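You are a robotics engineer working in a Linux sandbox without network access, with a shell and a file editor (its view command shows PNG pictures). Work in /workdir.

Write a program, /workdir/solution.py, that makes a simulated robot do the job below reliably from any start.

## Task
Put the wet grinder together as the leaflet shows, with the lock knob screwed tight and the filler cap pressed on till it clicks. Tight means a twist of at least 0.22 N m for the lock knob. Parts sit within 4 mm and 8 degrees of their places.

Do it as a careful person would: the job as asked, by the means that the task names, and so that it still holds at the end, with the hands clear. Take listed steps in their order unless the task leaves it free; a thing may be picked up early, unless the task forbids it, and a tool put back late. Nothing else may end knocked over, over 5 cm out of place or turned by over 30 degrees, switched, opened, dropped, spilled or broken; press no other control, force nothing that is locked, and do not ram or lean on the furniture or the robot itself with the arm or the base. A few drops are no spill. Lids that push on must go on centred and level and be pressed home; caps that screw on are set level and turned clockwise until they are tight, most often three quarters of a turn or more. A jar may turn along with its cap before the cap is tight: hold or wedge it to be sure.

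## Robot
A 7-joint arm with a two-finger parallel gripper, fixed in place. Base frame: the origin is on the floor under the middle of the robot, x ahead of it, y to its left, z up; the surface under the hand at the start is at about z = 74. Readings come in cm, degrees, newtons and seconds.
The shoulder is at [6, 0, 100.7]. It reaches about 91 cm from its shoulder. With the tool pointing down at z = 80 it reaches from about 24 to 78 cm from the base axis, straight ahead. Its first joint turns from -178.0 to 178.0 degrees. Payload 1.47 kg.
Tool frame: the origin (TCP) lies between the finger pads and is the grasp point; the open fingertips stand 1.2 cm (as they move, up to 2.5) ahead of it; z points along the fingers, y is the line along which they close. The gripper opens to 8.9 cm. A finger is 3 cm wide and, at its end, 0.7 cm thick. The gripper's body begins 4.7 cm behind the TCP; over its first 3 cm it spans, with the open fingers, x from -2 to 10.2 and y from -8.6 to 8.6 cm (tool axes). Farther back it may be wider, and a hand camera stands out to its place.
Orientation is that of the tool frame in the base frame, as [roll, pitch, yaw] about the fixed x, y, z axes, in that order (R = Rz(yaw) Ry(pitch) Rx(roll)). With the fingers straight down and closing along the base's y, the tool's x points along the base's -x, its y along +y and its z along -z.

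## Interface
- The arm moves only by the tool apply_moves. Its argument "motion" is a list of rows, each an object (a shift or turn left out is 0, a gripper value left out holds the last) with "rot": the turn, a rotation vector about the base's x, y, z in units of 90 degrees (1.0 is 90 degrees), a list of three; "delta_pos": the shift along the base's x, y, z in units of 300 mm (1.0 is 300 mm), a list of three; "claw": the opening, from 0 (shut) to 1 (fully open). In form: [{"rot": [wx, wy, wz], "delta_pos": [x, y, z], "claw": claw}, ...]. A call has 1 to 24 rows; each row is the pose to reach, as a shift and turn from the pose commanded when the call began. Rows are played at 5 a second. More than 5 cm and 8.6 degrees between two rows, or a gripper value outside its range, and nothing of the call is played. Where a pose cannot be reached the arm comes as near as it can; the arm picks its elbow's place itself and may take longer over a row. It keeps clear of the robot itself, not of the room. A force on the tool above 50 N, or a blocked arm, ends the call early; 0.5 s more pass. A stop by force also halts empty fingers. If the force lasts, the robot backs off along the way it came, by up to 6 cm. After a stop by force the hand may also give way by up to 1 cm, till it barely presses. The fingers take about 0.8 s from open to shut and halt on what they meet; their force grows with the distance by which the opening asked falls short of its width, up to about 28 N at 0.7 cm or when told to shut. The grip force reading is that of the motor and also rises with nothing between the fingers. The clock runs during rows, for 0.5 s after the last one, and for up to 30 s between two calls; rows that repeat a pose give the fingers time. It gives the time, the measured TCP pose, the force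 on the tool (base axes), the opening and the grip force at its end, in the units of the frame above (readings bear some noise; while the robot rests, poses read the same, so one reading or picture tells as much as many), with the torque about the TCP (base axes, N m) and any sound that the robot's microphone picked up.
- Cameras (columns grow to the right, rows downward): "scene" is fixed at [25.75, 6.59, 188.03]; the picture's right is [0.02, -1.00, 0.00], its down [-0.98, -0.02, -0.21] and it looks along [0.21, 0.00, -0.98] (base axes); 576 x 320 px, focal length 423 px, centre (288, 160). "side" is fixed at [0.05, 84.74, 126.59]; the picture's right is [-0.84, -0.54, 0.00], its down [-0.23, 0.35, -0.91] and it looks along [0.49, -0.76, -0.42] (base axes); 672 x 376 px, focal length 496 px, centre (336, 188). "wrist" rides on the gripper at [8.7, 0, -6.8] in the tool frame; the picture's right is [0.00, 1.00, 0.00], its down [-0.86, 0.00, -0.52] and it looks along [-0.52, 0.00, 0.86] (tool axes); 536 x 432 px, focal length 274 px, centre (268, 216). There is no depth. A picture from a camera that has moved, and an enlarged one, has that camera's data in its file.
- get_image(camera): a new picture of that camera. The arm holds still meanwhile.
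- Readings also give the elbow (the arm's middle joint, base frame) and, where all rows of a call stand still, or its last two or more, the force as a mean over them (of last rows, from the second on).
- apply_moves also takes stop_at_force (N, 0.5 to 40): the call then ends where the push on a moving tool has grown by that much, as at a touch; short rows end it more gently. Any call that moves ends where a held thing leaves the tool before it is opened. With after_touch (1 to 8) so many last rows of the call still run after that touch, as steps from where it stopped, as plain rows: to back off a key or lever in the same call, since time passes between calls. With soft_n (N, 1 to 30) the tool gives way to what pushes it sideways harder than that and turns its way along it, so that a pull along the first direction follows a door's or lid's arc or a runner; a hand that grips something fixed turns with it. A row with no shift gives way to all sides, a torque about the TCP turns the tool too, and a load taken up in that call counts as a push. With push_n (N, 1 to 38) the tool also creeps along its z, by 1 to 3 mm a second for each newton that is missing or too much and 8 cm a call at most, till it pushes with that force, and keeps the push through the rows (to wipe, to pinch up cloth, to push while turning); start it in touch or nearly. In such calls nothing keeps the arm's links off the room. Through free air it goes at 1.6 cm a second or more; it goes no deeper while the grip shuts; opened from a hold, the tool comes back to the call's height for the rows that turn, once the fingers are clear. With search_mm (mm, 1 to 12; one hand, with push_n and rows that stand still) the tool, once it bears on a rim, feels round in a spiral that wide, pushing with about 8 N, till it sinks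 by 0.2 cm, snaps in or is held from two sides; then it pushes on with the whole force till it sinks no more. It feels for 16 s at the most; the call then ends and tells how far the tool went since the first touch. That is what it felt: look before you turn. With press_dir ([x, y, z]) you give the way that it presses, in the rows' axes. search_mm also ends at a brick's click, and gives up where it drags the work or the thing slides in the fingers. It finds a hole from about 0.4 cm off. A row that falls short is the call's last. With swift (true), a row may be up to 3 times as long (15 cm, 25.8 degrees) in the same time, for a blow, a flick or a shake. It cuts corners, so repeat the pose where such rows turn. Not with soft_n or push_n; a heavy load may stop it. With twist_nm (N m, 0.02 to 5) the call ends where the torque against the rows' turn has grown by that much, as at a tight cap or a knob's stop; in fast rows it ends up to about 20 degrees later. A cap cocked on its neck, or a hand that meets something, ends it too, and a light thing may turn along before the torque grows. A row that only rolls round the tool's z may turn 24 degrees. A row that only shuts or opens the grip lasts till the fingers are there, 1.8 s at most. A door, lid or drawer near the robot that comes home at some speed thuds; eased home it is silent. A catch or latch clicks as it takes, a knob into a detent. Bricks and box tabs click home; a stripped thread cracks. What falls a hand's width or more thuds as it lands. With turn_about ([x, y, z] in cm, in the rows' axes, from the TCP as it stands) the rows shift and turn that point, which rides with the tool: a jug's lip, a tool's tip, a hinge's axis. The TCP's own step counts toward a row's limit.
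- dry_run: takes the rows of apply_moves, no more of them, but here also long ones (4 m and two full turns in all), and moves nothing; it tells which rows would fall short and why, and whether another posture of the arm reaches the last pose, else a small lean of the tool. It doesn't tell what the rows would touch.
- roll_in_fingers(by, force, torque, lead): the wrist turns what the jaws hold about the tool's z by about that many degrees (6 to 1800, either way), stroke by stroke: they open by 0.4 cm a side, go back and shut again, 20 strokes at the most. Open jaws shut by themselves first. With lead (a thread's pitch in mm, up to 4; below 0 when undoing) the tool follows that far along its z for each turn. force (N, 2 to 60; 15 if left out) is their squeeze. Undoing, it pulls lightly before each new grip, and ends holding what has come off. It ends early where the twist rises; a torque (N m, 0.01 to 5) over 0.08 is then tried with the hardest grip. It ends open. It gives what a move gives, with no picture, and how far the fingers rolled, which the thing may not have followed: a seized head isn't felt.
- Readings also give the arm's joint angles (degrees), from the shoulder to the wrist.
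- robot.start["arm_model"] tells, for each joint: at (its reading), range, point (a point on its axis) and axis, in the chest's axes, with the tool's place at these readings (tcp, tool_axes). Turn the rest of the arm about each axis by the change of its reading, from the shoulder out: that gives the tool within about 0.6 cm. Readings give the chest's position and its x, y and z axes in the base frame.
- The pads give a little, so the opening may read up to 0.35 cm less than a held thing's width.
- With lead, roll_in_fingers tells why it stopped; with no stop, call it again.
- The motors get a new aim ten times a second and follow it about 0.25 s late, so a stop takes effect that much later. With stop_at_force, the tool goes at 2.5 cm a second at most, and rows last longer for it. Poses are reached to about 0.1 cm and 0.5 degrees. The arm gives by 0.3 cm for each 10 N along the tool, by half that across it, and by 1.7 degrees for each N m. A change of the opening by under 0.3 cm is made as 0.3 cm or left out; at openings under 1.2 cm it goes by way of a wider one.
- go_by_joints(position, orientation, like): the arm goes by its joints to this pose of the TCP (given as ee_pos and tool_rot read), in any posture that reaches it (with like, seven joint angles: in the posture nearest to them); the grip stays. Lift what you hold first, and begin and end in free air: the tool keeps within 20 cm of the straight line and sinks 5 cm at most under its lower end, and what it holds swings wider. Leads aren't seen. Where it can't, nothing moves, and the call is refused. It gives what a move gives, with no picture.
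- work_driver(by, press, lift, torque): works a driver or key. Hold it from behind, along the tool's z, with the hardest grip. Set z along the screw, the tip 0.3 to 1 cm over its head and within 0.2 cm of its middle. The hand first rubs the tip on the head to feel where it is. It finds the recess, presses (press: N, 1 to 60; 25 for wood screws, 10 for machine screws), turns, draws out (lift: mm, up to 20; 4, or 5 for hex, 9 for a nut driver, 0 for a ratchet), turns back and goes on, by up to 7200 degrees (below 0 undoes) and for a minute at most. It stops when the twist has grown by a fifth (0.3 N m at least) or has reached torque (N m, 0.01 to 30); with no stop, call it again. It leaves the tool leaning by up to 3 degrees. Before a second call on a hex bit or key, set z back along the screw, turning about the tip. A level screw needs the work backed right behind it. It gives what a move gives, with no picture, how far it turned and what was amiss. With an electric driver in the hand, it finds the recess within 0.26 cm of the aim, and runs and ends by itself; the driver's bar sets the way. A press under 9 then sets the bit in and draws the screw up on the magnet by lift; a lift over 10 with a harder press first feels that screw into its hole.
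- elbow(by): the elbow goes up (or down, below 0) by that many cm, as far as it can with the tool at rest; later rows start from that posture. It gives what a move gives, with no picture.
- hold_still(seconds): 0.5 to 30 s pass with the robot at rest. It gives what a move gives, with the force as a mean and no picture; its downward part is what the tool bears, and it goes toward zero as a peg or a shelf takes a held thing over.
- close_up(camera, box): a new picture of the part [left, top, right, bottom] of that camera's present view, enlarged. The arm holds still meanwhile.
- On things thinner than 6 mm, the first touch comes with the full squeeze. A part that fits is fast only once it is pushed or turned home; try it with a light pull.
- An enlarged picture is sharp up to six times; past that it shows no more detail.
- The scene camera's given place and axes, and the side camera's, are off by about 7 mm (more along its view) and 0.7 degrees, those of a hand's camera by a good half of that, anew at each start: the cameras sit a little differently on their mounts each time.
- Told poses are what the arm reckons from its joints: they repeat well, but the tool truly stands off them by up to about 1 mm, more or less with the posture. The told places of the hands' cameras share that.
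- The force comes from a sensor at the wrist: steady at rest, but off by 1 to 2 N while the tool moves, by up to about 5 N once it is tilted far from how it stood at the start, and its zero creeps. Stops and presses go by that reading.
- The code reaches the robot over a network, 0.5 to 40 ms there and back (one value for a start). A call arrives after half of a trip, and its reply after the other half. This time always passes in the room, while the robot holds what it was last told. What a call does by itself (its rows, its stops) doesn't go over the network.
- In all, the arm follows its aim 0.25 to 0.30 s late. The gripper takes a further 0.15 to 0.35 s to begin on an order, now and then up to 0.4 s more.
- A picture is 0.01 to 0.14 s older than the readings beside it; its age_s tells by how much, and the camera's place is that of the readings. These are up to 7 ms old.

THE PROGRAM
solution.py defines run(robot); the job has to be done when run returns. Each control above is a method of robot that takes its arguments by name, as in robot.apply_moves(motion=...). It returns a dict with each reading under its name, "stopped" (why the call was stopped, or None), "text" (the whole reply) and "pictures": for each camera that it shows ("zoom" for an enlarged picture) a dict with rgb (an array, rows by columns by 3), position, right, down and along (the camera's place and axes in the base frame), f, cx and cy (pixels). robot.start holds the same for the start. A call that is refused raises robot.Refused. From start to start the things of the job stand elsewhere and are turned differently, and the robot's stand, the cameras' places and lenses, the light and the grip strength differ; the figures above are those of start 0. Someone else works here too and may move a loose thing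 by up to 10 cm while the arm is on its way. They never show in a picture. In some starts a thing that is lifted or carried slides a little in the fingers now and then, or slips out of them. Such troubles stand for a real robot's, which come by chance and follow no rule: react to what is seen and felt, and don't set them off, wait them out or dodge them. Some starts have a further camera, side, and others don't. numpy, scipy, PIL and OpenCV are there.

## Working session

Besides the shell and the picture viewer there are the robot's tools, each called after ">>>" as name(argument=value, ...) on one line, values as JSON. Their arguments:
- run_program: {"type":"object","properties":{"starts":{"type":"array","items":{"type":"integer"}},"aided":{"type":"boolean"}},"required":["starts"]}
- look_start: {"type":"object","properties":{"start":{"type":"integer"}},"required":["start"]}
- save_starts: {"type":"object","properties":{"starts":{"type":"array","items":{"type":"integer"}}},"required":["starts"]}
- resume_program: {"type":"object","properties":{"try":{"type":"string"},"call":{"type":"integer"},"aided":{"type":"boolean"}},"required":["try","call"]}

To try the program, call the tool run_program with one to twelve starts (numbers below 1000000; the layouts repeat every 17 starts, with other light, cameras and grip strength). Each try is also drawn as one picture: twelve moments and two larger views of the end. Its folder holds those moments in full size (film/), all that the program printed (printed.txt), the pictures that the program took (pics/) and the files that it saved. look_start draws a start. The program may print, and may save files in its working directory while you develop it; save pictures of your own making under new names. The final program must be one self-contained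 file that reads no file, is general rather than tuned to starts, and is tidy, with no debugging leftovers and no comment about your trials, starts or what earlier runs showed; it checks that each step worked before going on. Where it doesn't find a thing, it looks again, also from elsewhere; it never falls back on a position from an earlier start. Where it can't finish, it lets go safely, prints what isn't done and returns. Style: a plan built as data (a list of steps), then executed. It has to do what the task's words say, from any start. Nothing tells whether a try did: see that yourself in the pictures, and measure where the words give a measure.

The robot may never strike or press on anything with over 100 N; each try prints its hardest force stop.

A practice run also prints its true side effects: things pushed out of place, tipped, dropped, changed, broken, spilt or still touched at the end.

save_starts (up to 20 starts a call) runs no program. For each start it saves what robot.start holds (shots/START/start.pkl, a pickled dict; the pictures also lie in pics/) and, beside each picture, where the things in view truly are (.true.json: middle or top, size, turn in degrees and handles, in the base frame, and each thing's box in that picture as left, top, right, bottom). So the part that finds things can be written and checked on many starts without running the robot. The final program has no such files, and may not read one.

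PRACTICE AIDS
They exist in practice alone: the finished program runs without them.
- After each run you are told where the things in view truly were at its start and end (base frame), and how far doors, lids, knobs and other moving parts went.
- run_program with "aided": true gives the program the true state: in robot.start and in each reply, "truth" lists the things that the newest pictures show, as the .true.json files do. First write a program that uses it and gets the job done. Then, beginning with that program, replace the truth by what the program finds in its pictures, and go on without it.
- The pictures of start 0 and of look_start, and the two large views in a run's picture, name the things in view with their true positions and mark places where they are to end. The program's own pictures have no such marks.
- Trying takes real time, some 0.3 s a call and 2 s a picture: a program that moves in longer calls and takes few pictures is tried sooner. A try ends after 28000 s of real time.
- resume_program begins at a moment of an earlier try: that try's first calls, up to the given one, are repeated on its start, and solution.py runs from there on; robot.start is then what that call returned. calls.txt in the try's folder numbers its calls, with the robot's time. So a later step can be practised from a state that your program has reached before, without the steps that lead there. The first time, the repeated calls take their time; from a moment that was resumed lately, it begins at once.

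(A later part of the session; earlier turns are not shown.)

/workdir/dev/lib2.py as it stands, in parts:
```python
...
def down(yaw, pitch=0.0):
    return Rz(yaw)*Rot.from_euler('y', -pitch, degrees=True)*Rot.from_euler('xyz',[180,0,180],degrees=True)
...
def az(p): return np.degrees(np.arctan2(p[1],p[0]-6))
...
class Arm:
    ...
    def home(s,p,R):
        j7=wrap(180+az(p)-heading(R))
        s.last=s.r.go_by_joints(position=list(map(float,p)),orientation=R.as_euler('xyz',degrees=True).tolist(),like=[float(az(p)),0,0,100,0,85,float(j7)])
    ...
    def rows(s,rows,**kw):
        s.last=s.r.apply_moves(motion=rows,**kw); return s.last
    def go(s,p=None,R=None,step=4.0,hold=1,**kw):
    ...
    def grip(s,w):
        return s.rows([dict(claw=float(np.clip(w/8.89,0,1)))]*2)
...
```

>>> run_program(starts=[2,1], aided=true)

```text
start 2: the program ran to its end; ended at 49 s after 38 calls; force stops 0; side effects: none; picture: runs/026_start2/film.png
truly, at the start (base frame, cm): wet grinder middle [36.6, -33.9, 85.6], turned -137.0 degrees; drive ring middle [31.8, -58.0, 75.0], turned -135.0 degrees; grinder drum middle [50.9, -12.0, 79.4], turned -135.0 degrees; nylon washer middle [23.7, -66.1, 75.4], turned -135.0 degrees; roller holder middle [24.4, -52.7, 77.3], turned -135.0 degrees; roller stone middle [14.6, -41.3, 78.2], turned -135.0 degrees; batter wiper middle [19.3, -46.5, 77.7], turned 135.0 degrees; roller stone middle [8.0, -47.9, 78.2], turned -135.0 degrees; batter wiper middle [13.6, -52.1, 77.7], turned 135.0 degrees; pressure plate middle [18.2, -59.5, 75.2], turned -135.0 degrees; steel spring middle [27.0, -62.1, 75.3], turned -135.0 degrees; drum lid middle [71.0, -28.5, 77.9], turned -138.0 degrees; lock knob middle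 [36.8, -63.6, 75.5], turned -135.0 degrees; filler cap middle [29.8, -70.2, 75.1], turned -135.0 degrees; teal tray middle [21.6, -55.5, 76.7], turned -135.0 degrees
truly, at the end (base frame, cm): wet grinder middle [36.6, -33.9, 85.6], turned -137.0 degrees; drive ring middle [31.8, -58.0, 75.0], turned -135.0 degrees; grinder drum middle [50.9, -12.2, 79.4], turned -135.0 degrees; nylon washer middle [23.7, -66.1, 75.4], turned -135.0 degrees; roller holder middle [24.4, -52.7, 77.3], turned -135.0 degrees; roller stone middle [14.6, -41.3, 78.2], turned -135.0 degrees; batter wiper middle [19.3, -46.5, 77.7], turned 135.0 degrees; roller stone middle [8.0, -47.9, 78.2], turned -135.0 degrees; batter wiper middle [13.6, -52.1, 77.7], turned 135.0 degrees; pressure plate middle [18.2, -59.5, 75.2], turned -135.0 degrees; steel spring middle [27.0, -62.1, 75.3], turned -135.0 degrees; drum lid middle [71.0, -28.5, 77.9], turned -138.0 degrees; lock knob middle [36.8, -63.6, 75.5], turned -135.0 degrees; filler cap middle [29.8, -70.2, 75.1], turned -135.0 degrees
depth 7.189999999999998 True
shut dz 0.0 c [-0.   10.06  0.9 ] tilt 0 F -0.1 M 0.05 w 0.4 
up dz 2.0 c [-0.05  9.96  1.79] tilt 6 F -10.6 M 0.85 w 0.72 
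up dz 4.0 c [-0.    9.76  2.9 ] tilt 12 F -13.0 M 1.16 w 1.12 
up dz 6.0 c [-0.01  9.69  2.96] tilt 11 F -13.2 M 1.23 w 1.12 
roll5 dz 6.0 c [0.05 9.73 3.04] tilt 7 F -13.4 M 1.24 w 1.2 
roll10 dz 6.0 c [-0.01  9.69  3.29] tilt 3 F -13.8 M 1.39 w 1.41 
roll13 dz 6.0 c [-0.02  9.68  3.3 ] tilt 0 F -13.4 M 1.33 w 1.41 
hold dz 6.0 c [-0.01  9.68  3.3 ] tilt 0 F -13.4 M 1.35 w 1.41 
updown1 dz 6.0 c [-0.04  9.63  3.28] tilt 0 F -13.6 M 1.31 w 1.44 
updown2 dz 6.1 c [-0.01  9.6   3.38] tilt 0 F -13.3 M 1.34 w 1.48 
updown4 dz 6.0 c [0.03 8.03 6.78] tilt 14 F -10.5 M 1.0 w 2.56

start 1: the program ran to its end; ended at 53 s after 38 calls; force stops 0; side effects: none; picture: runs/026_start1/film.png
truly, at the start (base frame, cm): wet grinder middle [45.0, 17.9, 85.6], turned -85.0 degrees; drive ring middle [55.1, -4.4, 75.0], turned -88.0 degrees; grinder drum middle [34.5, 42.5, 79.4], turned -90.0 degrees; nylon washer middle [55.5, -15.9, 75.4], turned -88.0 degrees; roller holder middle [46.2, -6.2, 77.3], turned -88.0 degrees; roller stone middle [31.1, -5.5, 78.2], turned -88.0 degrees; batter wiper middle [38.1, -5.7, 77.7], turned -178.0 degrees; roller stone middle [31.4, -14.8, 78.2], turned -88.0 degrees; batter wiper middle [38.4, -13.7, 77.7], turned -178.0 degrees; pressure plate middle [47.0, -15.4, 75.2], turned -88.0 degrees; steel spring middle [54.8, -10.7, 75.3], turned -88.0 degrees; drum lid middle [59.9, 45.4, 77.9], turned -85.0 degrees; lock knob middle [62.6, -4.6, 75.5], turned -88.0 degrees; filler cap middle [62.6, -14.1, 75.1], turned -88.0 degrees; teal tray middle [46.3, -10.2, 76.7], turned -88.0 degrees
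truly, at the end (base frame, cm): wet grinder middle [45.0, 17.9, 85.6], turned -85.0 degrees; drive ring middle [55.1, -4.4, 75.0], turned -88.0 degrees; grinder drum middle [34.8, 42.6, 79.4], turned -90.0 degrees; nylon washer middle [55.5, -15.9, 75.4], turned -88.0 degrees; roller holder middle [46.2, -6.2, 77.3], turned -88.0 degrees; roller stone middle [31.1, -5.5, 78.2], turned -88.0 degrees; batter wiper middle [38.1, -5.7, 77.7], turned -178.0 degrees; roller stone middle [31.4, -14.8, 78.2], turned -88.0 degrees; batter wiper middle [38.4, -13.7, 77.7], turned -178.0 degrees; pressure plate middle [47.0, -15.4, 75.2], turned -88.0 degrees; steel spring middle [54.8, -10.7, 75.3], turned -88.0 degrees; drum lid middle [59.9, 45.4, 77.9], turned -85.0 degrees; lock knob middle [62.6, -4.6, 75.5], turned -88.0 degrees; filler cap middle [62.6, -14.1, 75.1], turned -88.0 degrees
depth 7.189999999999998 True
shut dz 0.0 c [-0.08 10.01  0.89] tilt 0 F 0.2 M 0.06 w 0.35 
up dz 2.0 c [-0.05  9.94  1.95] tilt 6 F -12.3 M 1.1 w 0.66 
up dz 4.0 c [-0.09  9.71  2.94] tilt 12 F -12.9 M 1.19 w 1.08 
up dz 6.0 c [-0.03  9.73  2.97] tilt 11 F -13.4 M 1.23 w 1.08 
roll5 dz 6.0 c [-0.01  9.63  2.94] tilt 7 F -12.6 M 1.23 w 1.08 
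roll10 dz 6.0 c [-0.13  9.69  3.  ] tilt 2 F -13.1 M 1.32 w 1.08 
roll13 dz 6.0 c [-0.02  9.7   2.94] tilt 2 F -12.8 M 1.36 w 1.08 
hold dz 6.0 c [-0.05  9.7   2.95] tilt 2 F -13.2 M 1.38 w 1.08 
updown1 dz 6.1 c [-0.06  9.67  2.93] tilt 2 F -13.0 M 1.38 w 1.08 
updown2 dz 6.0 c [-0.06  9.67  3.01] tilt 2 F -13.4 M 1.41 w 1.08 
updown4 dz 6.1 c [-0.02  9.69  3.06] tilt 2 F -13.4 M 1.39 w 1.12
```

```bash
cd /workdir; cat > solution.py <<'EOF'
def run(robot):
    r=robot.apply_moves(motion=[dict(claw=0.0)]*4); print(r['grasp_force'], list(robot.start['pictures']))
EOF
```

```text
(no output)
```

>>> run_program(starts=[9,10,11,12,13,14,15,16,19,23,17,18])

```text
start 9: the program ran to its end; ended at 2 s after 1 calls; force stops 0; side effects: none; picture: runs/027_start9/film.png
truly, at the start (base frame, cm): wet grinder middle [53.2, 6.3, 85.6], turned -89.0 degrees; drive ring middle [63.5, -13.9, 75.0], turned -91.0 degrees; grinder drum middle [44.5, 32.0, 79.4], turned -91.0 degrees; nylon washer middle [63.4, -25.4, 75.4], turned -91.0 degrees; roller holder middle [54.5, -15.3, 77.3], turned -91.0 degrees; roller stone middle [39.5, -14.0, 78.2], turned -91.0 degrees; batter wiper middle [46.5, -14.4, 77.7], turned 179.0 degrees; roller stone middle [39.4, -23.3, 78.2], turned -91.0 degrees; batter wiper middle [46.4, -22.4, 77.7], turned 179.0 degrees; pressure plate middle [54.9, -24.5, 75.2], turned -91.0 degrees; steel spring middle [62.9, -20.2, 75.3], turned -91.0 degrees; drum lid middle [69.0, 31.7, 77.9], turned -82.0 degrees; lock knob middle [71.0, -14.5, 75.5], turned -91.0 degrees; filler cap middle [70.6, -24.0, 75.1], turned -91.0 degrees
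truly, at the end (base frame, cm): wet grinder middle [53.2, 6.3, 85.6], turned -89.0 degrees; drive ring middle [63.5, -13.9, 75.0], turned -91.0 degrees; grinder drum middle [44.5, 32.0, 79.4], turned -91.0 degrees; nylon washer middle [63.4, -25.4, 75.4], turned -91.0 degrees; roller holder middle [54.5, -15.3, 77.3], turned -91.0 degrees; roller stone middle [39.5, -14.0, 78.2], turned -91.0 degrees; batter wiper middle [46.5, -14.4, 77.7], turned 179.0 degrees; roller stone middle [39.4, -23.3, 78.2], turned -91.0 degrees; batter wiper middle [46.4, -22.4, 77.7], turned 179.0 degrees; pressure plate middle [54.9, -24.5, 75.2], turned -91.0 degrees; steel spring middle [62.9, -20.2, 75.3], turned -91.0 degrees; drum lid middle [69.0, 31.7, 77.9], turned -82.0 degrees; lock knob middle [71.0, -14.5, 75.5], turned -91.0 degrees; filler cap middle [70.6, -24.0, 75.1], turned -91.0 degrees
21.4 ['scene', 'wrist', 'side']

start 10: the program ran to its end; ended at 2 s after 1 calls; force stops 0; side effects: none; picture: runs/027_start10/film.png
truly, at the start (base frame, cm): wet grinder middle [39.2, -29.9, 85.6], turned -135.0 degrees; drive ring middle [31.8, -50.9, 75.0], turned -135.0 degrees; grinder drum middle [51.5, -5.4, 79.4], turned -132.0 degrees; nylon washer middle [23.7, -59.0, 75.4], turned -135.0 degrees; roller holder middle [24.4, -45.6, 77.3], turned -135.0 degrees; roller stone middle [14.6, -34.2, 78.2], turned -135.0 degrees; batter wiper middle [19.3, -39.4, 77.7], turned 135.0 degrees; roller stone middle [8.0, -40.8, 78.2], turned -135.0 degrees; batter wiper middle [13.6, -45.1, 77.7], turned 135.0 degrees; pressure plate middle [18.2, -52.5, 75.2], turned -135.0 degrees; drum lid middle [70.4, -22.4, 77.9], turned -144.0 degrees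; lock knob middle [36.8, -56.6, 75.5], turned -135.0 degrees; filler cap middle [29.8, -63.1, 75.1], turned -135.0 degrees
truly, at the end (base frame, cm): wet grinder middle [39.2, -29.9, 85.6], turned -135.0 degrees; drive ring middle [31.8, -50.9, 75.0], turned -135.0 degrees; grinder drum middle [51.5, -5.4, 79.4], turned -132.0 degrees; nylon washer middle [23.7, -59.0, 75.4], turned -135.0 degrees; roller holder middle [24.4, -45.6, 77.3], turned -135.0 degrees; roller stone middle [14.6, -34.2, 78.2], turned -135.0 degrees; batter wiper middle [19.3, -39.4, 77.7], turned 135.0 degrees; roller stone middle [8.0, -40.8, 78.2], turned -135.0 degrees; batter wiper middle [13.6, -45.1, 77.7], turned 135.0 degrees; pressure plate middle [18.2, -52.5, 75.2], turned -135.0 degrees; drum lid middle [70.4, -22.4, 77.9], turned -144.0 degrees; lock knob middle [36.8, -56.6, 75.5], turned -135.0 degrees; filler cap middle [29.8, -63.1, 75.1], turned -135.0 degrees
20.2 ['scene', 'wrist', 'side']

start 11: the program ran to its end; ended at 2 s after 1 calls; force stops 0; side effects: none; picture: runs/027_start11/film.png
truly, at the start (base frame, cm): wet grinder middle [48.4, -29.8, 85.6], turned -134.0 degrees; drive ring middle [37.8, -51.6, 75.0], turned -136.0 degrees; grinder drum middle [58.0, -5.0, 79.4], turned -135.0 degrees; nylon washer middle [29.5, -59.6, 75.4], turned -136.0 degrees; roller holder middle [30.5, -46.2, 77.3], turned -136.0 degrees; roller stone middle [20.9, -34.6, 78.2], turned -136.0 degrees; batter wiper middle [25.5, -39.9, 77.7], turned 134.0 degrees; roller stone middle [14.2, -41.1, 78.2], turned -136.0 degrees; batter wiper middle [19.7, -45.5, 77.7], turned 134.0 degrees; pressure plate middle [24.2, -52.9, 75.2], turned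 -136.0 degrees; steel spring middle [32.9, -55.7, 75.3], turned -136.0 degrees; drum lid middle [78.9, -21.3, 77.9], turned -125.0 degrees; lock knob middle [42.6, -57.4, 75.5], turned -136.0 degrees; filler cap middle [35.6, -63.8, 75.1], turned -136.0 degrees; teal tray middle [27.6, -49.0, 76.7], turned -136.0 degrees
truly, at the end (base frame, cm): wet grinder middle [48.4, -29.8, 85.6], turned -134.0 degrees; drive ring middle [37.8, -51.6, 75.0], turned -136.0 degrees; grinder drum middle [58.0, -5.0, 79.4], turned -135.0 degrees; nylon washer middle [29.5, -59.6, 75.4], turned -136.0 degrees; roller holder middle [30.5, -46.2, 77.3], turned -136.0 degrees; roller stone middle [20.9, -34.6, 78.2], turned -136.0 degrees; batter wiper middle [25.5, -39.9, 77.7], turned 134.0 degrees; roller stone middle [14.2, -41.1, 78.2], turned -136.0 degrees; batter wiper middle [19.7, -45.5, 77.7], turned 134.0 degrees; pressure plate middle [24.2, -52.9, 75.2], turned -136.0 degrees; steel spring middle [32.9, -55.7, 75.3], turned -136.0 degrees; drum lid middle [78.9, -21.3, 77.9], turned -125.0 degrees; lock knob middle [42.6, -57.4, 75.5], turned -136.0 degrees; filler cap middle [35.6, -63.8, 75.1], turned -136.0 degrees; teal tray middle [27.6, -49.0, 76.7], turned -136.0 degrees
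20.4 ['scene', 'wrist', 'side']

start 12: the program ran to its end; ended at 2 s after 1 calls; force stops 0; side effects: none; picture: runs/027_start12/film.png
truly, at the start (base frame, cm): wet grinder middle [51.2, 10.8, 85.6], turned -86.0 degrees; drive ring middle [59.9, -9.1, 75.0], turned -88.0 degrees; grinder drum middle [40.2, 39.6, 79.4], turned -87.0 degrees; nylon washer middle [60.2, -20.6, 75.4], turned -88.0 degrees; roller holder middle [50.9, -10.9, 77.3], turned -88.0 degrees; roller stone middle [35.9, -10.2, 78.2], turned -88.0 degrees; batter wiper middle [42.9, -10.3, 77.7], turned -178.0 degrees; roller stone middle [36.1, -19.5, 78.2], turned -88.0 degrees; batter wiper middle [43.1, -18.3, 77.7], turned -178.0 degrees; pressure plate middle [51.7, -20.1, 75.2], turned -88.0 degrees; steel spring middle [59.5, -15.4, 75.3], turned -88.0 degrees; drum lid middle [64.4, 40.3, 77.9], turned -87.0 degrees; lock knob middle [67.4, -9.4, 75.5], turned -88.0 degrees; filler cap middle [67.3, -18.9, 75.1], turned -88.0 degrees; teal tray middle [51.0, -14.9, 76.7], turned -88.0 degrees
truly, at the end (base frame, cm): wet grinder middle [51.2, 10.8, 85.6], turned -86.0 degrees; drive ring middle [59.9, -9.1, 75.0], turned -88.0 degrees; grinder drum middle [40.2, 39.6, 79.4], turned -87.0 degrees; nylon washer middle [60.2, -20.6, 75.4], turned -88.0 degrees; roller holder middle [50.9, -10.9, 77.3], turned -88.0 degrees; roller stone middle [35.9, -10.2, 78.2], turned -88.0 degrees; batter wiper middle [42.9, -10.3, 77.7], turned -178.0 degrees; roller stone middle [36.1, -19.5, 78.2], turned -88.0 degrees; batter wiper middle [43.1, -18.3, 77.7], turned -178.0 degrees; pressure plate middle [51.7, -20.1, 75.2], turned -88.0 degrees;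 steel spring middle [59.5, -15.4, 75.3], turned -88.0 degrees; drum lid middle [64.4, 40.3, 77.9], turned -87.0 degrees; lock knob middle [67.4, -9.4, 75.5], turned -88.0 degrees; filler cap middle [67.3, -18.9, 75.1], turned -88.0 degrees; teal tray middle [51.0, -14.9, 76.7], turned -88.0 degrees
19.3 ['scene', 'wrist', 'side']

start 13: the program ran to its end; ended at 2 s after 1 calls; force stops 0; side effects: none; picture: runs/027_start13/film.png
truly, at the start (base frame, cm): wet grinder middle [60.4, 2.2, 85.6], turned -87.0 degrees; drive ring middle [68.5, -19.1, 75.0], turned -92.0 degrees; grinder drum middle [49.9, 28.8, 79.4], turned -83.0 degrees; nylon washer middle [68.1, -30.6, 75.4], turned -92.0 degrees; roller holder middle [59.5, -20.2, 77.3], turned -92.0 degrees; roller stone middle [44.5, -18.5, 78.2], turned -92.0 degrees; batter wiper middle [51.5, -19.1, 77.7], turned 178.0 degrees; roller stone middle [44.1, -27.8, 78.2], turned -92.0 degrees; batter wiper middle [51.2, -27.1, 77.7], turned 178.0 degrees; pressure plate middle [59.6, -29.5, 75.2], turned -92.0 degrees; steel spring middle [67.8, -25.4, 75.3], turned -92.0 degrees; drum lid middle [74.6, 28.2, 77.9], turned -92.0 degrees; lock knob middle [76.0, -19.9, 75.5], turned -92.0 degrees; filler cap middle [75.3, -29.4, 75.1], turned -92.0 degrees
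truly, at the end (base frame, cm): wet grinder middle [60.4, 2.2, 85.6], turned -87.0 degrees; drive ring middle [68.5, -19.1, 75.0], turned -92.0 degrees; grinder drum middle [49.9, 28.8, 79.4], turned -83.0 degrees; nylon washer middle [68.1, -30.6, 75.4], turned -92.0 degrees; roller holder middle [59.5, -20.2, 77.3], turned -92.0 degrees; roller stone middle [44.5, -18.5, 78.2], turned -92.0 degrees; batter wiper middle [51.5, -19.1, 77.7], turned 178.0 degrees; roller stone middle [44.1, -27.8, 78.2], turned -92.0 degrees; batter wiper middle [51.2, -27.1, 77.7], turned 178.0 degrees; pressure plate middle [59.6, -29.5, 75.2], turned -92.0 degrees; steel spring middle [67.8, -25.4, 75.3], turned -92.0 degrees; drum lid middle [74.6, 28.2, 77.9], turned -92.0 degrees; lock knob middle [76.0, -19.9, 75.5], turned -92.0 degrees; filler cap middle [75.3, -29.4, 75.1], turned -92.0 degrees
21.5 ['scene', 'wrist', 'side']

start 14: the program ran to its end; ended at 2 s after 1 calls; force stops 0; side effects: none; picture: runs/027_start14/film.png
truly, at the start (base frame, cm): wet grinder middle [29.4, 45.5, 85.6], turned -43.0 degrees; drive ring middle [51.2, 37.9, 75.0], turned -44.0 degrees; grinder drum middle [6.1, 57.0, 79.4], turned -41.0 degrees; nylon washer middle [59.5, 30.0, 75.4], turned -44.0 degrees; roller holder middle [46.1, 30.4, 77.3], turned -44.0 degrees; roller stone middle [34.9, 20.3, 78.2], turned -44.0 degrees; batter wiper middle [40.0, 25.2, 77.7], turned -134.0 degrees; roller stone middle [41.6, 13.9, 78.2], turned -44.0 degrees; batter wiper middle [45.7, 19.6, 77.7], turned -134.0 degrees; pressure plate middle [53.0, 24.4, 75.2], turned -44.0 degrees; steel spring middle [55.4, 33.2, 75.3], turned -44.0 degrees; drum lid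 middle [21.4, 78.1, 77.9], turned -45.0 degrees; lock knob middle [56.7, 43.0, 75.5], turned -44.0 degrees; filler cap middle [63.4, 36.2, 75.1], turned -44.0 degrees
truly, at the end (base frame, cm): wet grinder middle [29.4, 45.5, 85.6], turned -43.0 degrees; drive ring middle [51.2, 37.9, 75.0], turned -44.0 degrees; grinder drum middle [6.1, 57.0, 79.4], turned -41.0 degrees; nylon washer middle [59.5, 30.0, 75.4], turned -44.0 degrees; roller holder middle [46.1, 30.4, 77.3], turned -44.0 degrees; roller stone middle [34.9, 20.3, 78.2], turned -44.0 degrees; batter wiper middle [40.0, 25.2, 77.7], turned -134.0 degrees; roller stone middle [41.6, 13.9, 78.2], turned -44.0 degrees; batter wiper middle [45.7, 19.6, 77.7], turned -134.0 degrees; pressure plate middle [53.0, 24.4, 75.2], turned -44.0 degrees; steel spring middle [55.4, 33.2, 75.3], turned -44.0 degrees; drum lid middle [21.4, 78.1, 77.9], turned -45.0 degrees; lock knob middle [56.7, 43.0, 75.5], turned -44.0 degrees; filler cap middle [63.4, 36.2, 75.1], turned -44.0 degrees
20.8 ['scene', 'wrist', 'side']

start 15: the program ran to its end; ended at 2 s after 1 calls; force stops 0; side effects: none; picture: runs/027_start15/film.png
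truly, at the start (base frame, cm): wet grinder middle [50.0, 8.4, 85.6], turned -92.0 degrees; drive ring middle [59.5, -13.8, 75.0], turned -89.0 degrees; grinder drum middle [39.5, 33.7, 79.4], turned -92.0 degrees; nylon washer middle [59.7, -25.3, 75.4], turned -89.0 degrees; roller holder middle [50.5, -15.4, 77.3], turned -89.0 degrees; roller stone middle [35.5, -14.5, 78.2], turned -89.0 degrees; batter wiper middle [42.5, -14.8, 77.7], turned -179.0 degrees; roller stone middle [35.7, -23.8, 78.2], turned -89.0 degrees; batter wiper middle [42.6, -22.8, 77.7], turned -179.0 degrees; pressure plate middle [51.2, -24.6, 75.2], turned -89.0 degrees; steel spring middle [59.1, -20.1, 75.3], turned -89.0 degrees; drum lid middle [65.9, 35.1, 77.9], turned -76.0 degrees; lock knob middle [67.0, -14.2, 75.5], turned -89.0 degrees; filler cap middle [66.9, -23.7, 75.1], turned -89.0 degrees; teal tray middle [50.6, -19.4, 76.7], turned -89.0 degrees
truly, at the end (base frame, cm): wet grinder middle [50.0, 8.4, 85.6], turned -92.0 degrees; drive ring middle [59.5, -13.8, 75.0], turned -89.0 degrees; grinder drum middle [39.5, 33.7, 79.4], turned -92.0 degrees; nylon washer middle [59.7, -25.3, 75.4], turned -89.0 degrees; roller holder middle [50.5, -15.4, 77.3], turned -89.0 degrees; roller stone middle [35.5, -14.5, 78.2], turned -89.0 degrees; batter wiper middle [42.5, -14.8, 77.7], turned -179.0 degrees; roller stone middle [35.7, -23.8, 78.2], turned -89.0 degrees; batter wiper middle [42.6, -22.8, 77.7], turned -179.0 degrees; pressure plate middle [51.2, -24.6, 75.2], turned -89.0 degrees; steel spring middle [59.1, -20.1, 75.3], turned -89.0 degrees; drum lid middle [65.9, 35.1, 77.9], turned -76.0 degrees; lock knob middle [67.0, -14.2, 75.5], turned -89.0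 degrees; filler cap middle [66.9, -23.7, 75.1], turned -89.0 degrees; teal tray middle [50.6, -19.4, 76.7], turned -89.0 degrees
17.7 ['scene', 'wrist', 'side']

start 16: the program ran to its end; ended at 2 s after 1 calls; force stops 0; side effects: none; picture: runs/027_start16/film.png
truly, at the start (base frame, cm): wet grinder middle [42.3, 36.4, 85.6], turned -48.0 degrees; drive ring middle [61.5, 28.3, 75.0], turned -45.0 degrees; grinder drum middle [17.4, 45.6, 79.4], turned -44.0 degrees; nylon washer middle [69.7, 20.2, 75.4], turned -45.0 degrees; roller holder middle [56.2, 20.9, 77.3], turned -45.0 degrees; roller stone middle [44.8, 11.0, 78.2], turned -45.0 degrees; batter wiper middle [50.0, 15.8, 77.7], turned -135.0 degrees; roller stone middle [51.4, 4.5, 78.2], turned -45.0 degrees; batter wiper middle [55.7, 10.1, 77.7], turned -135.0 degrees; pressure plate middle [63.1, 14.7, 75.2], turned -45.0 degrees; steel spring middle [65.6, 23.5, 75.3], turned -45.0 degrees; drum lid middle [33.1, 69.0, 77.9], turned -23.0 degrees; lock knob middle [67.2, 33.2, 75.5], turned -45.0 degrees; filler cap middle [73.7, 26.3, 75.1], turned -45.0 degrees; teal tray middle [59.0, 18.0, 76.7], turned -45.0 degrees
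truly, at the end (base frame, cm): wet grinder middle [42.3, 36.4, 85.6], turned -48.0 degrees; drive ring middle [61.5, 28.3, 75.0], turned -45.0 degrees; grinder drum middle [17.4, 45.6, 79.4], turned -44.0 degrees; nylon washer middle [69.7, 20.2, 75.4], turned -45.0 degrees; roller holder middle [56.2, 20.9, 77.3], turned -45.0 degrees; roller stone middle [44.8, 11.0, 78.2], turned -45.0 degrees; batter wiper middle [50.0, 15.8, 77.7], turned -135.0 degrees; roller stone middle [51.4, 4.5, 78.2], turned -45.0 degrees; batter wiper middle [55.7, 10.1, 77.7], turned -135.0 degrees; pressure plate middle [63.1, 14.7, 75.2], turned -45.0 degrees; steel spring middle [65.6, 23.5, 75.3], turned -45.0 degrees; drum lid middle [33.1, 69.0, 77.9], turned -23.0 degrees; lock knob middle [67.2, 33.2, 75.5], turned -45.0 degrees; filler cap middle [73.7, 26.3, 75.1], turned -45.0 degrees; teal tray middle [59.0, 18.0, 76.7], turned -45.0 degrees
18.4 ['scene', 'wrist', 'side']

start 19: the program ran to its end; ended at 2 s after 1 calls; force stops 0; side effects: none; picture: runs/027_start19/film.png
truly, at the start (base frame, cm): wet grinder middle [36.6, -33.9, 85.6], turned -137.0 degrees; drive ring middle [31.8, -58.0, 75.0], turned -135.0 degrees; grinder drum middle [50.9, -12.0, 79.4], turned -135.0 degrees; nylon washer middle [23.7, -66.1, 75.4], turned -135.0 degrees; roller holder middle [24.4, -52.7, 77.3], turned -135.0 degrees; roller stone middle [14.6, -41.3, 78.2], turned -135.0 degrees; batter wiper middle [19.3, -46.5, 77.7], turned 135.0 degrees; roller stone middle [8.0, -47.9, 78.2], turned -135.0 degrees; batter wiper middle [13.6, -52.1, 77.7], turned 135.0 degrees; pressure plate middle [18.2, -59.5, 75.2], turned -135.0 degrees; steel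 spring middle [27.0, -62.1, 75.3], turned -135.0 degrees; drum lid middle [71.0, -28.5, 77.9], turned -138.0 degrees; lock knob middle [36.8, -63.6, 75.5], turned -135.0 degrees; filler cap middle [29.8, -70.1, 75.1], turned -135.0 degrees
truly, at the end (base frame, cm): wet grinder middle [36.6, -33.9, 85.6], turned -137.0 degrees; drive ring middle [31.8, -58.0, 75.0], turned -135.0 degrees; grinder drum middle [50.9, -12.0, 79.4], turned -135.0 degrees; nylon washer middle [23.7, -66.1, 75.4], turned -135.0 degrees; roller holder middle [24.4, -52.7, 77.3], turned -135.0 degrees; roller stone middle [14.6, -41.3, 78.2], turned -135.0 degrees; batter wiper middle [19.3, -46.5, 77.7], turned 135.0 degrees; roller stone middle [8.0, -47.9, 78.2], turned -135.0 degrees; batter wiper middle [13.6, -52.1, 77.7], turned 135.0 degrees; pressure plate middle [18.2, -59.5, 75.2], turned -135.0 degrees; steel spring middle [27.0, -62.1, 75.3], turned -135.0 degrees; drum lid middle [71.0, -28.5, 77.9], turned -138.0 degrees; lock knob middle [36.8, -63.6, 75.5], turned -135.0 degrees; filler cap middle [29.8, -70.1, 75.1], turned -135.0 degrees
22.5 ['scene', 'wrist', 'side']

start 23: the program ran to its end; ended at 2 s after 1 calls; force stops 0; side effects: none; picture: runs/027_start23/film.png
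truly, at the start (base frame, cm): wet grinder middle [37.0, 33.5, 85.6], turned -40.0 degrees; drive ring middle [62.4, 27.0, 75.0], turned -45.0 degrees; grinder drum middle [13.5, 49.5, 79.4], turned -49.0 degrees; nylon washer middle [70.6, 19.0, 75.4], turned -45.0 degrees; roller holder middle [57.2, 19.6, 77.3], turned -45.0 degrees; roller stone middle [45.9, 9.7, 78.2], turned -45.0 degrees; batter wiper middle [51.0, 14.4, 77.7], turned -135.0 degrees; roller stone middle [52.5, 3.1, 78.2], turned -45.0 degrees; batter wiper middle [56.7, 8.8, 77.7], turned -135.0 degrees; pressure plate middle [64.1, 13.5, 75.2], turned -45.0 degrees; steel spring middle [66.6, 22.3, 75.3], turned -45.0 degrees; drum lid middle [32.6, 69.3, 77.9], turned -43.0 degrees; lock knob middle [68.0, 32.0, 75.5], turned -45.0 degrees; filler cap middle [74.6, 25.1, 75.1], turned -45.0 degrees; teal tray middle [60.0, 16.8, 76.7], turned -45.0 degrees
truly, at the end (base frame, cm): wet grinder middle [37.0, 33.5, 85.6], turned -40.0 degrees; drive ring middle [62.4, 27.0, 75.0], turned -45.0 degrees; grinder drum middle [13.5, 49.5, 79.4], turned -49.0 degrees; nylon washer middle [70.6, 19.0, 75.4], turned -45.0 degrees; roller holder middle [57.2, 19.6, 77.3], turned -45.0 degrees; roller stone middle [45.9, 9.7, 78.2], turned -45.0 degrees; batter wiper middle [51.0, 14.4, 77.7], turned -135.0 degrees; roller stone middle [52.5, 3.1, 78.2], turned -45.0 degrees; batter wiper middle [56.7, 8.8, 77.7], turned -135.0 degrees; pressure plate middle [64.1, 13.5, 75.2], turned -45.0 degrees; steel spring middle [66.6, 22.3, 75.3], turned -45.0 degrees; drum lid middle [32.6, 69.3, 77.9], turned -43.0 degrees; lock knob middle [68.0, 32.0, 75.5], turned -45.0 degrees; filler cap middle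 [74.6, 25.1, 75.1], turned -45.0 degrees; teal tray middle [60.0, 16.8, 76.7], turned -45.0 degrees
17.7 ['scene', 'wrist', 'side']

start 17: the program ran to its end; ended at 2 s after 1 calls; force stops 0; side effects: none; picture: runs/027_start17/film.png
truly, at the start (base frame, cm): wet grinder middle [49.3, 10.5, 85.6], turned -87.0 degrees; drive ring middle [60.3, -9.5, 75.0], turned -91.0 degrees; grinder drum middle [39.8, 37.6, 79.4], turned -88.0 degrees; nylon washer middle [60.2, -21.0, 75.4], turned -91.0 degrees; roller holder middle [51.3, -10.9, 77.3], turned -91.0 degrees; roller stone middle [36.3, -9.6, 78.2], turned -91.0 degrees; batter wiper middle [43.3, -10.0, 77.7], turned 179.0 degrees; roller stone middle [36.2, -18.9, 78.2], turned -91.0 degrees; batter wiper middle [43.2, -18.0, 77.7], turned 179.0 degrees; pressure plate middle [51.7, -20.1, 75.2], turned -91.0 degrees; steel spring middle [59.8, -15.8, 75.3], turned -91.0 degrees; drum lid middle [63.5, 37.2, 77.9], turned -94.0 degrees; lock knob middle [67.8, -10.1, 75.5], turned -91.0 degrees; filler cap middle [67.4, -19.6, 75.1], turned -91.0 degrees
truly, at the end (base frame, cm): wet grinder middle [49.3, 10.5, 85.6], turned -87.0 degrees; drive ring middle [60.3, -9.5, 75.0], turned -91.0 degrees; grinder drum middle [39.8, 37.6, 79.4], turned -88.0 degrees; nylon washer middle [60.2, -21.0, 75.4], turned -91.0 degrees; roller holder middle [51.3, -10.9, 77.3], turned -91.0 degrees; roller stone middle [36.3, -9.6, 78.2], turned -91.0 degrees; batter wiper middle [43.3, -10.0, 77.7], turned 179.0 degrees; roller stone middle [36.2, -18.9, 78.2], turned -91.0 degrees; batter wiper middle [43.2, -18.0, 77.7], turned 179.0 degrees; pressure plate middle [51.7,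 -20.1, 75.2], turned -91.0 degrees; steel spring middle [59.8, -15.8, 75.3], turned -91.0 degrees; drum lid middle [63.5, 37.2, 77.9], turned -94.0 degrees; lock knob middle [67.8, -10.1, 75.5], turned -91.0 degrees; filler cap middle [67.4, -19.6, 75.1], turned -91.0 degrees
20.5 ['scene', 'wrist', 'side']

start 18: the program ran to its end; ended at 2 s after 1 calls; force stops 0; side effects: none; picture: runs/027_start18/film.png
truly, at the start (base frame, cm): wet grinder middle [45.0, 17.9, 85.6], turned -86.0 degrees; drive ring middle [55.1, -4.4, 75.0], turned -88.0 degrees; grinder drum middle [34.5, 42.5, 79.4], turned -90.0 degrees; nylon washer middle [55.5, -15.9, 75.4], turned -88.0 degrees; roller holder middle [46.2, -6.2, 77.3], turned -88.0 degrees; roller stone middle [31.1, -5.6, 78.2], turned -88.0 degrees; batter wiper middle [38.1, -5.7, 77.7], turned -178.0 degrees; roller stone middle [31.4, -14.9, 78.2], turned -88.0 degrees; batter wiper middle [38.4, -13.7, 77.7], turned -178.0 degrees; pressure plate middle [47.0, -15.4, 75.2], turned -88.0 degrees; steel spring middle [54.8, -10.7, 75.3], turned -88.0 degrees; drum lid middle [59.9, 45.3, 77.9], turned -85.0 degrees; lock knob middle [62.6, -4.7, 75.5], turned -88.0 degrees; filler cap middle [62.6, -14.2, 75.1], turned -88.0 degrees; teal tray middle [46.3, -10.2, 76.7], turned -88.0 degrees
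truly, at the end (base frame, cm): wet grinder middle [45.0, 17.9, 85.6], turned -86.0 degrees; drive ring middle [55.1, -4.4, 75.0], turned -88.0 degrees; grinder drum middle [34.5, 42.5, 79.4], turned -90.0 degrees; nylon washer middle [55.5, -15.9, 75.4], turned -88.0 degrees; roller holder middle [46.2, -6.2, 77.3], turned -88.0 degrees; roller stone middle [31.1, -5.6, 78.2], turned -88.0 degrees; batter wiper middle [38.1, -5.7, 77.7], turned -178.0 degrees; roller stone middle [31.4, -14.9, 78.2], turned -88.0 degrees; batter wiper middle [38.4, -13.7, 77.7], turned -178.0 degrees; pressure plate middle [47.0, -15.4, 75.2], turned -88.0 degrees; steel spring middle [54.8, -10.7, 75.3], turned -88.0 degrees; drum lid middle [59.9, 45.3, 77.9], turned -85.0 degrees; lock knob middle [62.6, -4.7, 75.5], turned -88.0 degrees; filler cap middle [62.6, -14.2, 75.1], turned -88.0 degrees; teal tray middle [46.3, -10.2, 76.7], turned -88.0 degrees
22.9 ['scene', 'wrist', 'side']
```

```bash
cd /workdir; cat dev/lib2.py dev/vis0.py > solution.py; cat >> solution.py <<'EOF'
def drum(robot):
    for c in ('wrist','scene'):
        t=[x for x in robot.get_image(camera=c)['truth'] if x['name']=='grinder drum']
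        if t: return t[0]
def smooth(a,f,n=24):
    p0,R0=a.p,a.R; t=np.arange(1,n+1)/n; t=t-np.sin(2*np.pi*t)/2/np.pi*0.0; t=3*t*t-2*t**3
    q0,Q0=f(0)
    return a.rows([dict(delta_pos=((q-q0)/30).tolist(),rot=((Q*Q0.inv()).as_rotvec()/(np.pi/2)).tolist()) for q,Q in map(f,t)])
def run(robot):
    a=Arm(robot)
    d=drum(robot); top=np.array(d['centre'][:2]+[82.45]); h=az(top)+180
    a.grip(4.2); a.home(top+[0,0,20],down(h,-27))
    for tilt in (22,0):
        d=drum(robot); top=np.array(d['centre'][:2]+[82.45])
        R=down(h,-27); p=top-2.2*Z-R.apply([.8,0,.75])
        a.go(p+6*Z,R); a.go(p,R,step=.5,stop_at_force=6); a.grip(0); p=a.p
        c0=a.R.inv().apply(np.array(d['centre'])-a.p); ax=a.R.inv().apply(Z)
        def rep(tag):
            d=drum(robot); print(tag,round(-(a.R.inv().apply(np.array(d['centre'])-a.p)-c0)@ax,2),'t',d['tilt'],'F',a.last['force'][2],'w',a.last['width'],(a.last['stopped'] or '')[:25],end=' | ')
        print('\ngrip',a.last['grasp_force'],'tilt',tilt)
        y=R.apply([0,1,0]); piv=np.array([top[0],top[1],74])-10*y; u=np.cross(y,Z)
        def tl(t):
            Q=Rot.from_rotvec(u*np.radians(tilt*t)); return piv+Q.apply(p-piv),Q*R
        if tilt: smooth(a,tl); rep('tilted')
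        q,Q=tl(1)
        for nm,v in (('up',7*Z),('side',10*y),('back',-10*y),('dn',-5*Z),('up',5*Z),('dn',-7*Z)):
            smooth(a,lambda t:(q+v*t,Q),24 if abs(v[2])>6 else 16); q=q+v; rep(nm)
            if a.last['width']<1: return
        if tilt: smooth(a,lambda t:tl(1-t))
        a.grip(4.2); a.go(a.p+8*Z)
EOF
```

```text
(no output)
```

>>> run_program(starts=[2,6,15], aided=true)

```text
start 2: the program ran to its end; ended at 66 s after 32 calls; force stops 0; side effects: none; picture: runs/028_start2/film.png
truly, at the start (base frame, cm): wet grinder middle [36.6, -33.9, 85.6], turned -137.0 degrees; drive ring middle [31.8, -58.0, 75.0], turned -135.0 degrees; grinder drum middle [50.9, -12.0, 79.4], turned -135.0 degrees; nylon washer middle [23.7, -66.1, 75.4], turned -135.0 degrees; roller holder middle [24.4, -52.7, 77.3], turned -135.0 degrees; roller stone middle [14.6, -41.3, 78.2], turned -135.0 degrees; batter wiper middle [19.3, -46.5, 77.7], turned 135.0 degrees; roller stone middle [8.0, -47.9, 78.2], turned -135.0 degrees; batter wiper middle [13.6, -52.1, 77.7], turned 135.0 degrees; pressure plate middle [18.2, -59.5, 75.2], turned -135.0 degrees; steel spring middle [27.0, -62.1, 75.3], turned -135.0 degrees; drum lid middle [71.0, -28.5, 77.9], turned -138.0 degrees; lock knob middle [36.8, -63.6, 75.5], turned -135.0 degrees; filler cap middle [29.8, -70.2, 75.1], turned -135.0 degrees; teal tray middle [21.6, -55.5, 76.7], turned -135.0 degrees
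truly, at the end (base frame, cm): wet grinder middle [36.6, -33.9, 85.6], turned -137.0 degrees; drive ring middle [31.8, -58.0, 75.0], turned -135.0 degrees; grinder drum middle [52.6, -17.8, 79.4], turned -123.0 degrees; nylon washer middle [23.7, -66.1, 75.4], turned -135.0 degrees; roller holder middle [24.4, -52.7, 77.3], turned -135.0 degrees; roller stone middle [14.6, -41.3, 78.2], turned -135.0 degrees; batter wiper middle [19.3, -46.5, 77.7], turned 135.0 degrees; roller stone middle [8.0, -47.9, 78.2], turned -135.0 degrees; batter wiper middle [13.6, -52.1, 77.7], turned 135.0 degrees; pressure plate middle [18.2, -59.5, 75.2], turned -135.0 degrees; drum lid middle [71.0, -28.5, 77.9], turned -138.0 degrees; lock knob middle [36.8, -63.6, 75.5], turned -135.0 degrees; filler cap middle [29.8, -70.2, 75.1], turned -135.0 degrees; small idli middle [50.8, -20.7, 43.4], turned -135.0 degrees; small idli middle [45.7, -25.7, 43.4], turned -135.0 degrees; teal tray middle [21.6, -55.5, 76.7], turned -135.0 degrees

grip 20.8 tilt 22
tilted 0.08 t 20 F -8.1 w 2.72  | up 0.51 t 22 F -13.4 w 2.6  | side 0.5 t 22 F -13.3 w 2.6  | back 0.53 t 22 F -13.3 w 2.6  | dn 0.51 t 22 F -13.2 w 2.6  | up 0.51 t 22 F -13.4 w 2.6  | dn 0.5 t 21 F -4.3 w 2.64  | 
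grip 21.0 tilt 0
up 1.24 t 0 F -13.3 w 2.6  | side 7.05 t 0 F 0.3 w 0.0 stopped in row 16: the he |

start 6: the program ran to its end; ended at 71 s after 34 calls; force stops 0; side effects: none; picture: runs/028_start6/film.png
truly, at the start (base frame, cm): wet grinder middle [37.0, 33.5, 85.6], turned -40.0 degrees; drive ring middle [62.4, 27.0, 75.0], turned -45.0 degrees; grinder drum middle [13.5, 49.5, 79.4], turned -49.0 degrees; nylon washer middle [70.6, 19.0, 75.4], turned -45.0 degrees; roller holder middle [57.2, 19.6, 77.3], turned -45.0 degrees; roller stone middle [45.9, 9.7, 78.2], turned -45.0 degrees; batter wiper middle [51.0, 14.4, 77.7], turned -135.0 degrees; roller stone middle [52.5, 3.1, 78.2], turned -45.0 degrees; batter wiper middle [56.7, 8.8, 77.7], turned -135.0 degrees; pressure plate middle [64.1, 13.5, 75.2], turned -45.0 degrees; steel spring middle [66.6, 22.3, 75.3], turned -45.0 degrees; drum lid middle [32.6, 69.3, 77.9], turned -43.0 degrees; lock knob middle [68.0, 32.0, 75.5], turned -45.0 degrees; filler cap middle [74.6, 25.1, 75.1], turned -45.0 degrees; teal tray middle [60.0, 16.8, 76.7], turned -45.0 degrees
truly, at the end (base frame, cm): wet grinder middle [37.0, 33.5, 85.6], turned -40.0 degrees; drive ring middle [62.4, 27.0, 75.0], turned -45.0 degrees; grinder drum middle [21.4, 48.5, 79.4], turned -62.0 degrees; nylon washer middle [70.6, 19.0, 75.4], turned -45.0 degrees; roller holder middle [57.2, 19.6, 77.3], turned -45.0 degrees; roller stone middle [45.9, 9.7, 78.2], turned -45.0 degrees; batter wiper middle [51.0, 14.4, 77.7], turned -135.0 degrees; roller stone middle [52.5, 3.1, 78.2], turned -45.0 degrees; batter wiper middle [56.7, 8.8, 77.7], turned -135.0 degrees; pressure plate middle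 [64.1, 13.5, 75.2], turned -45.0 degrees; steel spring middle [66.6, 22.3, 75.3], turned -45.0 degrees; drum lid middle [32.6, 69.3, 77.9], turned -43.0 degrees; lock knob middle [68.0, 32.0, 75.5], turned -45.0 degrees; filler cap middle [74.6, 25.1, 75.1], turned -45.0 degrees

grip 21.5 tilt 22
tilted 0.03 t 21 F -9.1 w 2.73  | up 0.21 t 21 F -13.6 w 2.73  | side 0.4 t 21 F -13.1 w 2.65  | back 0.5 t 22 F -13.3 w 2.6  | dn 0.51 t 22 F -13.1 w 2.6  | up 0.54 t 22 F -13.5 w 2.6  | dn 0.49 t 21 F -9.3 w 2.65  | 
grip 22.2 tilt 0
up 2.61 t 0 F -15.4 w 2.65  | side 3.51 t 6 F -7.7 w 2.67  | back 7.05 t 0 F -0.2 w 0.0 stopped in row 6: the hel |

start 15: the program ran to its end; ended at 91 s after 42 calls; force stops 0; side effects: none; picture: runs/028_start15/film.png
truly, at the start (base frame, cm): wet grinder middle [50.0, 8.4, 85.6], turned -92.0 degrees; drive ring middle [59.5, -13.8, 75.0], turned -89.0 degrees; grinder drum middle [39.5, 33.7, 79.4], turned -92.0 degrees; nylon washer middle [59.7, -25.3, 75.4], turned -89.0 degrees; roller holder middle [50.5, -15.4, 77.3], turned -89.0 degrees; roller stone middle [35.5, -14.5, 78.2], turned -89.0 degrees; batter wiper middle [42.5, -14.8, 77.7], turned -179.0 degrees; roller stone middle [35.7, -23.8, 78.2], turned -89.0 degrees; batter wiper middle [42.6, -22.8, 77.7], turned -179.0 degrees; pressure plate middle [51.2, -24.6, 75.2], turned -89.0 degrees; steel spring middle [59.1, -20.1, 75.3], turned -89.0 degrees; drum lid middle [65.9, 35.1, 77.9], turned -76.0 degrees; lock knob middle [67.0, -14.2, 75.5], turned -89.0 degrees; filler cap middle [66.9, -23.7, 75.1], turned -89.0 degrees; teal tray middle [50.6, -19.4, 76.7], turned -89.0 degrees
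truly, at the end (base frame, cm): wet grinder middle [50.0, 8.4, 85.6], turned -92.0 degrees; drive ring middle [59.5, -13.8, 75.0], turned -89.0 degrees; grinder drum middle [39.9, 34.8, 79.4], turned -98.0 degrees; nylon washer middle [59.7, -25.3, 75.4], turned -89.0 degrees; roller holder middle [50.5, -15.4, 77.3], turned -89.0 degrees; roller stone middle [35.5, -14.5, 78.2], turned -89.0 degrees; batter wiper middle [42.5, -14.8, 77.7], turned -179.0 degrees; roller stone middle [35.7, -23.8, 78.2], turned -89.0 degrees; batter wiper middle [42.6, -22.8, 77.7], turned -179.0 degrees; pressure plate middle [51.2, -24.6, 75.2], turned -89.0 degrees; steel spring middle [59.1, -20.1, 75.3], turned -89.0 degrees; drum lid middle [65.9, 35.1, 77.9], turned -76.0 degrees; lock knob middle [67.0, -14.2, 75.5], turned -89.0 degrees; filler cap middle [66.9, -23.7, 75.1], turned -89.0 degrees

grip 21.9 tilt 22
tilted -0.02 t 20 F -7.9 w 2.67  | up 0.08 t 22 F -13.2 w 2.64  | side 0.04 t 21 F -13.2 w 2.64  | back 0.07 t 21 F -13.3 w 2.64  | dn 0.1 t 21 F -13.1 w 2.64  | up 0.05 t 22 F -13.3 w 2.64  | dn 0.06 t 21 F -13.1 w 2.64  | 
grip 21.9 tilt 0
up 0.03 t 1 F -13.3 w 2.61  | side 0.37 t 9 F -3.6 w 2.73  | back 0.45 t 2 F -13.4 w 2.61  | dn 0.61 t 1 F -13.3 w 2.61  | up 0.58 t 1 F -13.3 w 2.61  | dn 0.65 t 0 F 3.1 w 2.61  |
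```

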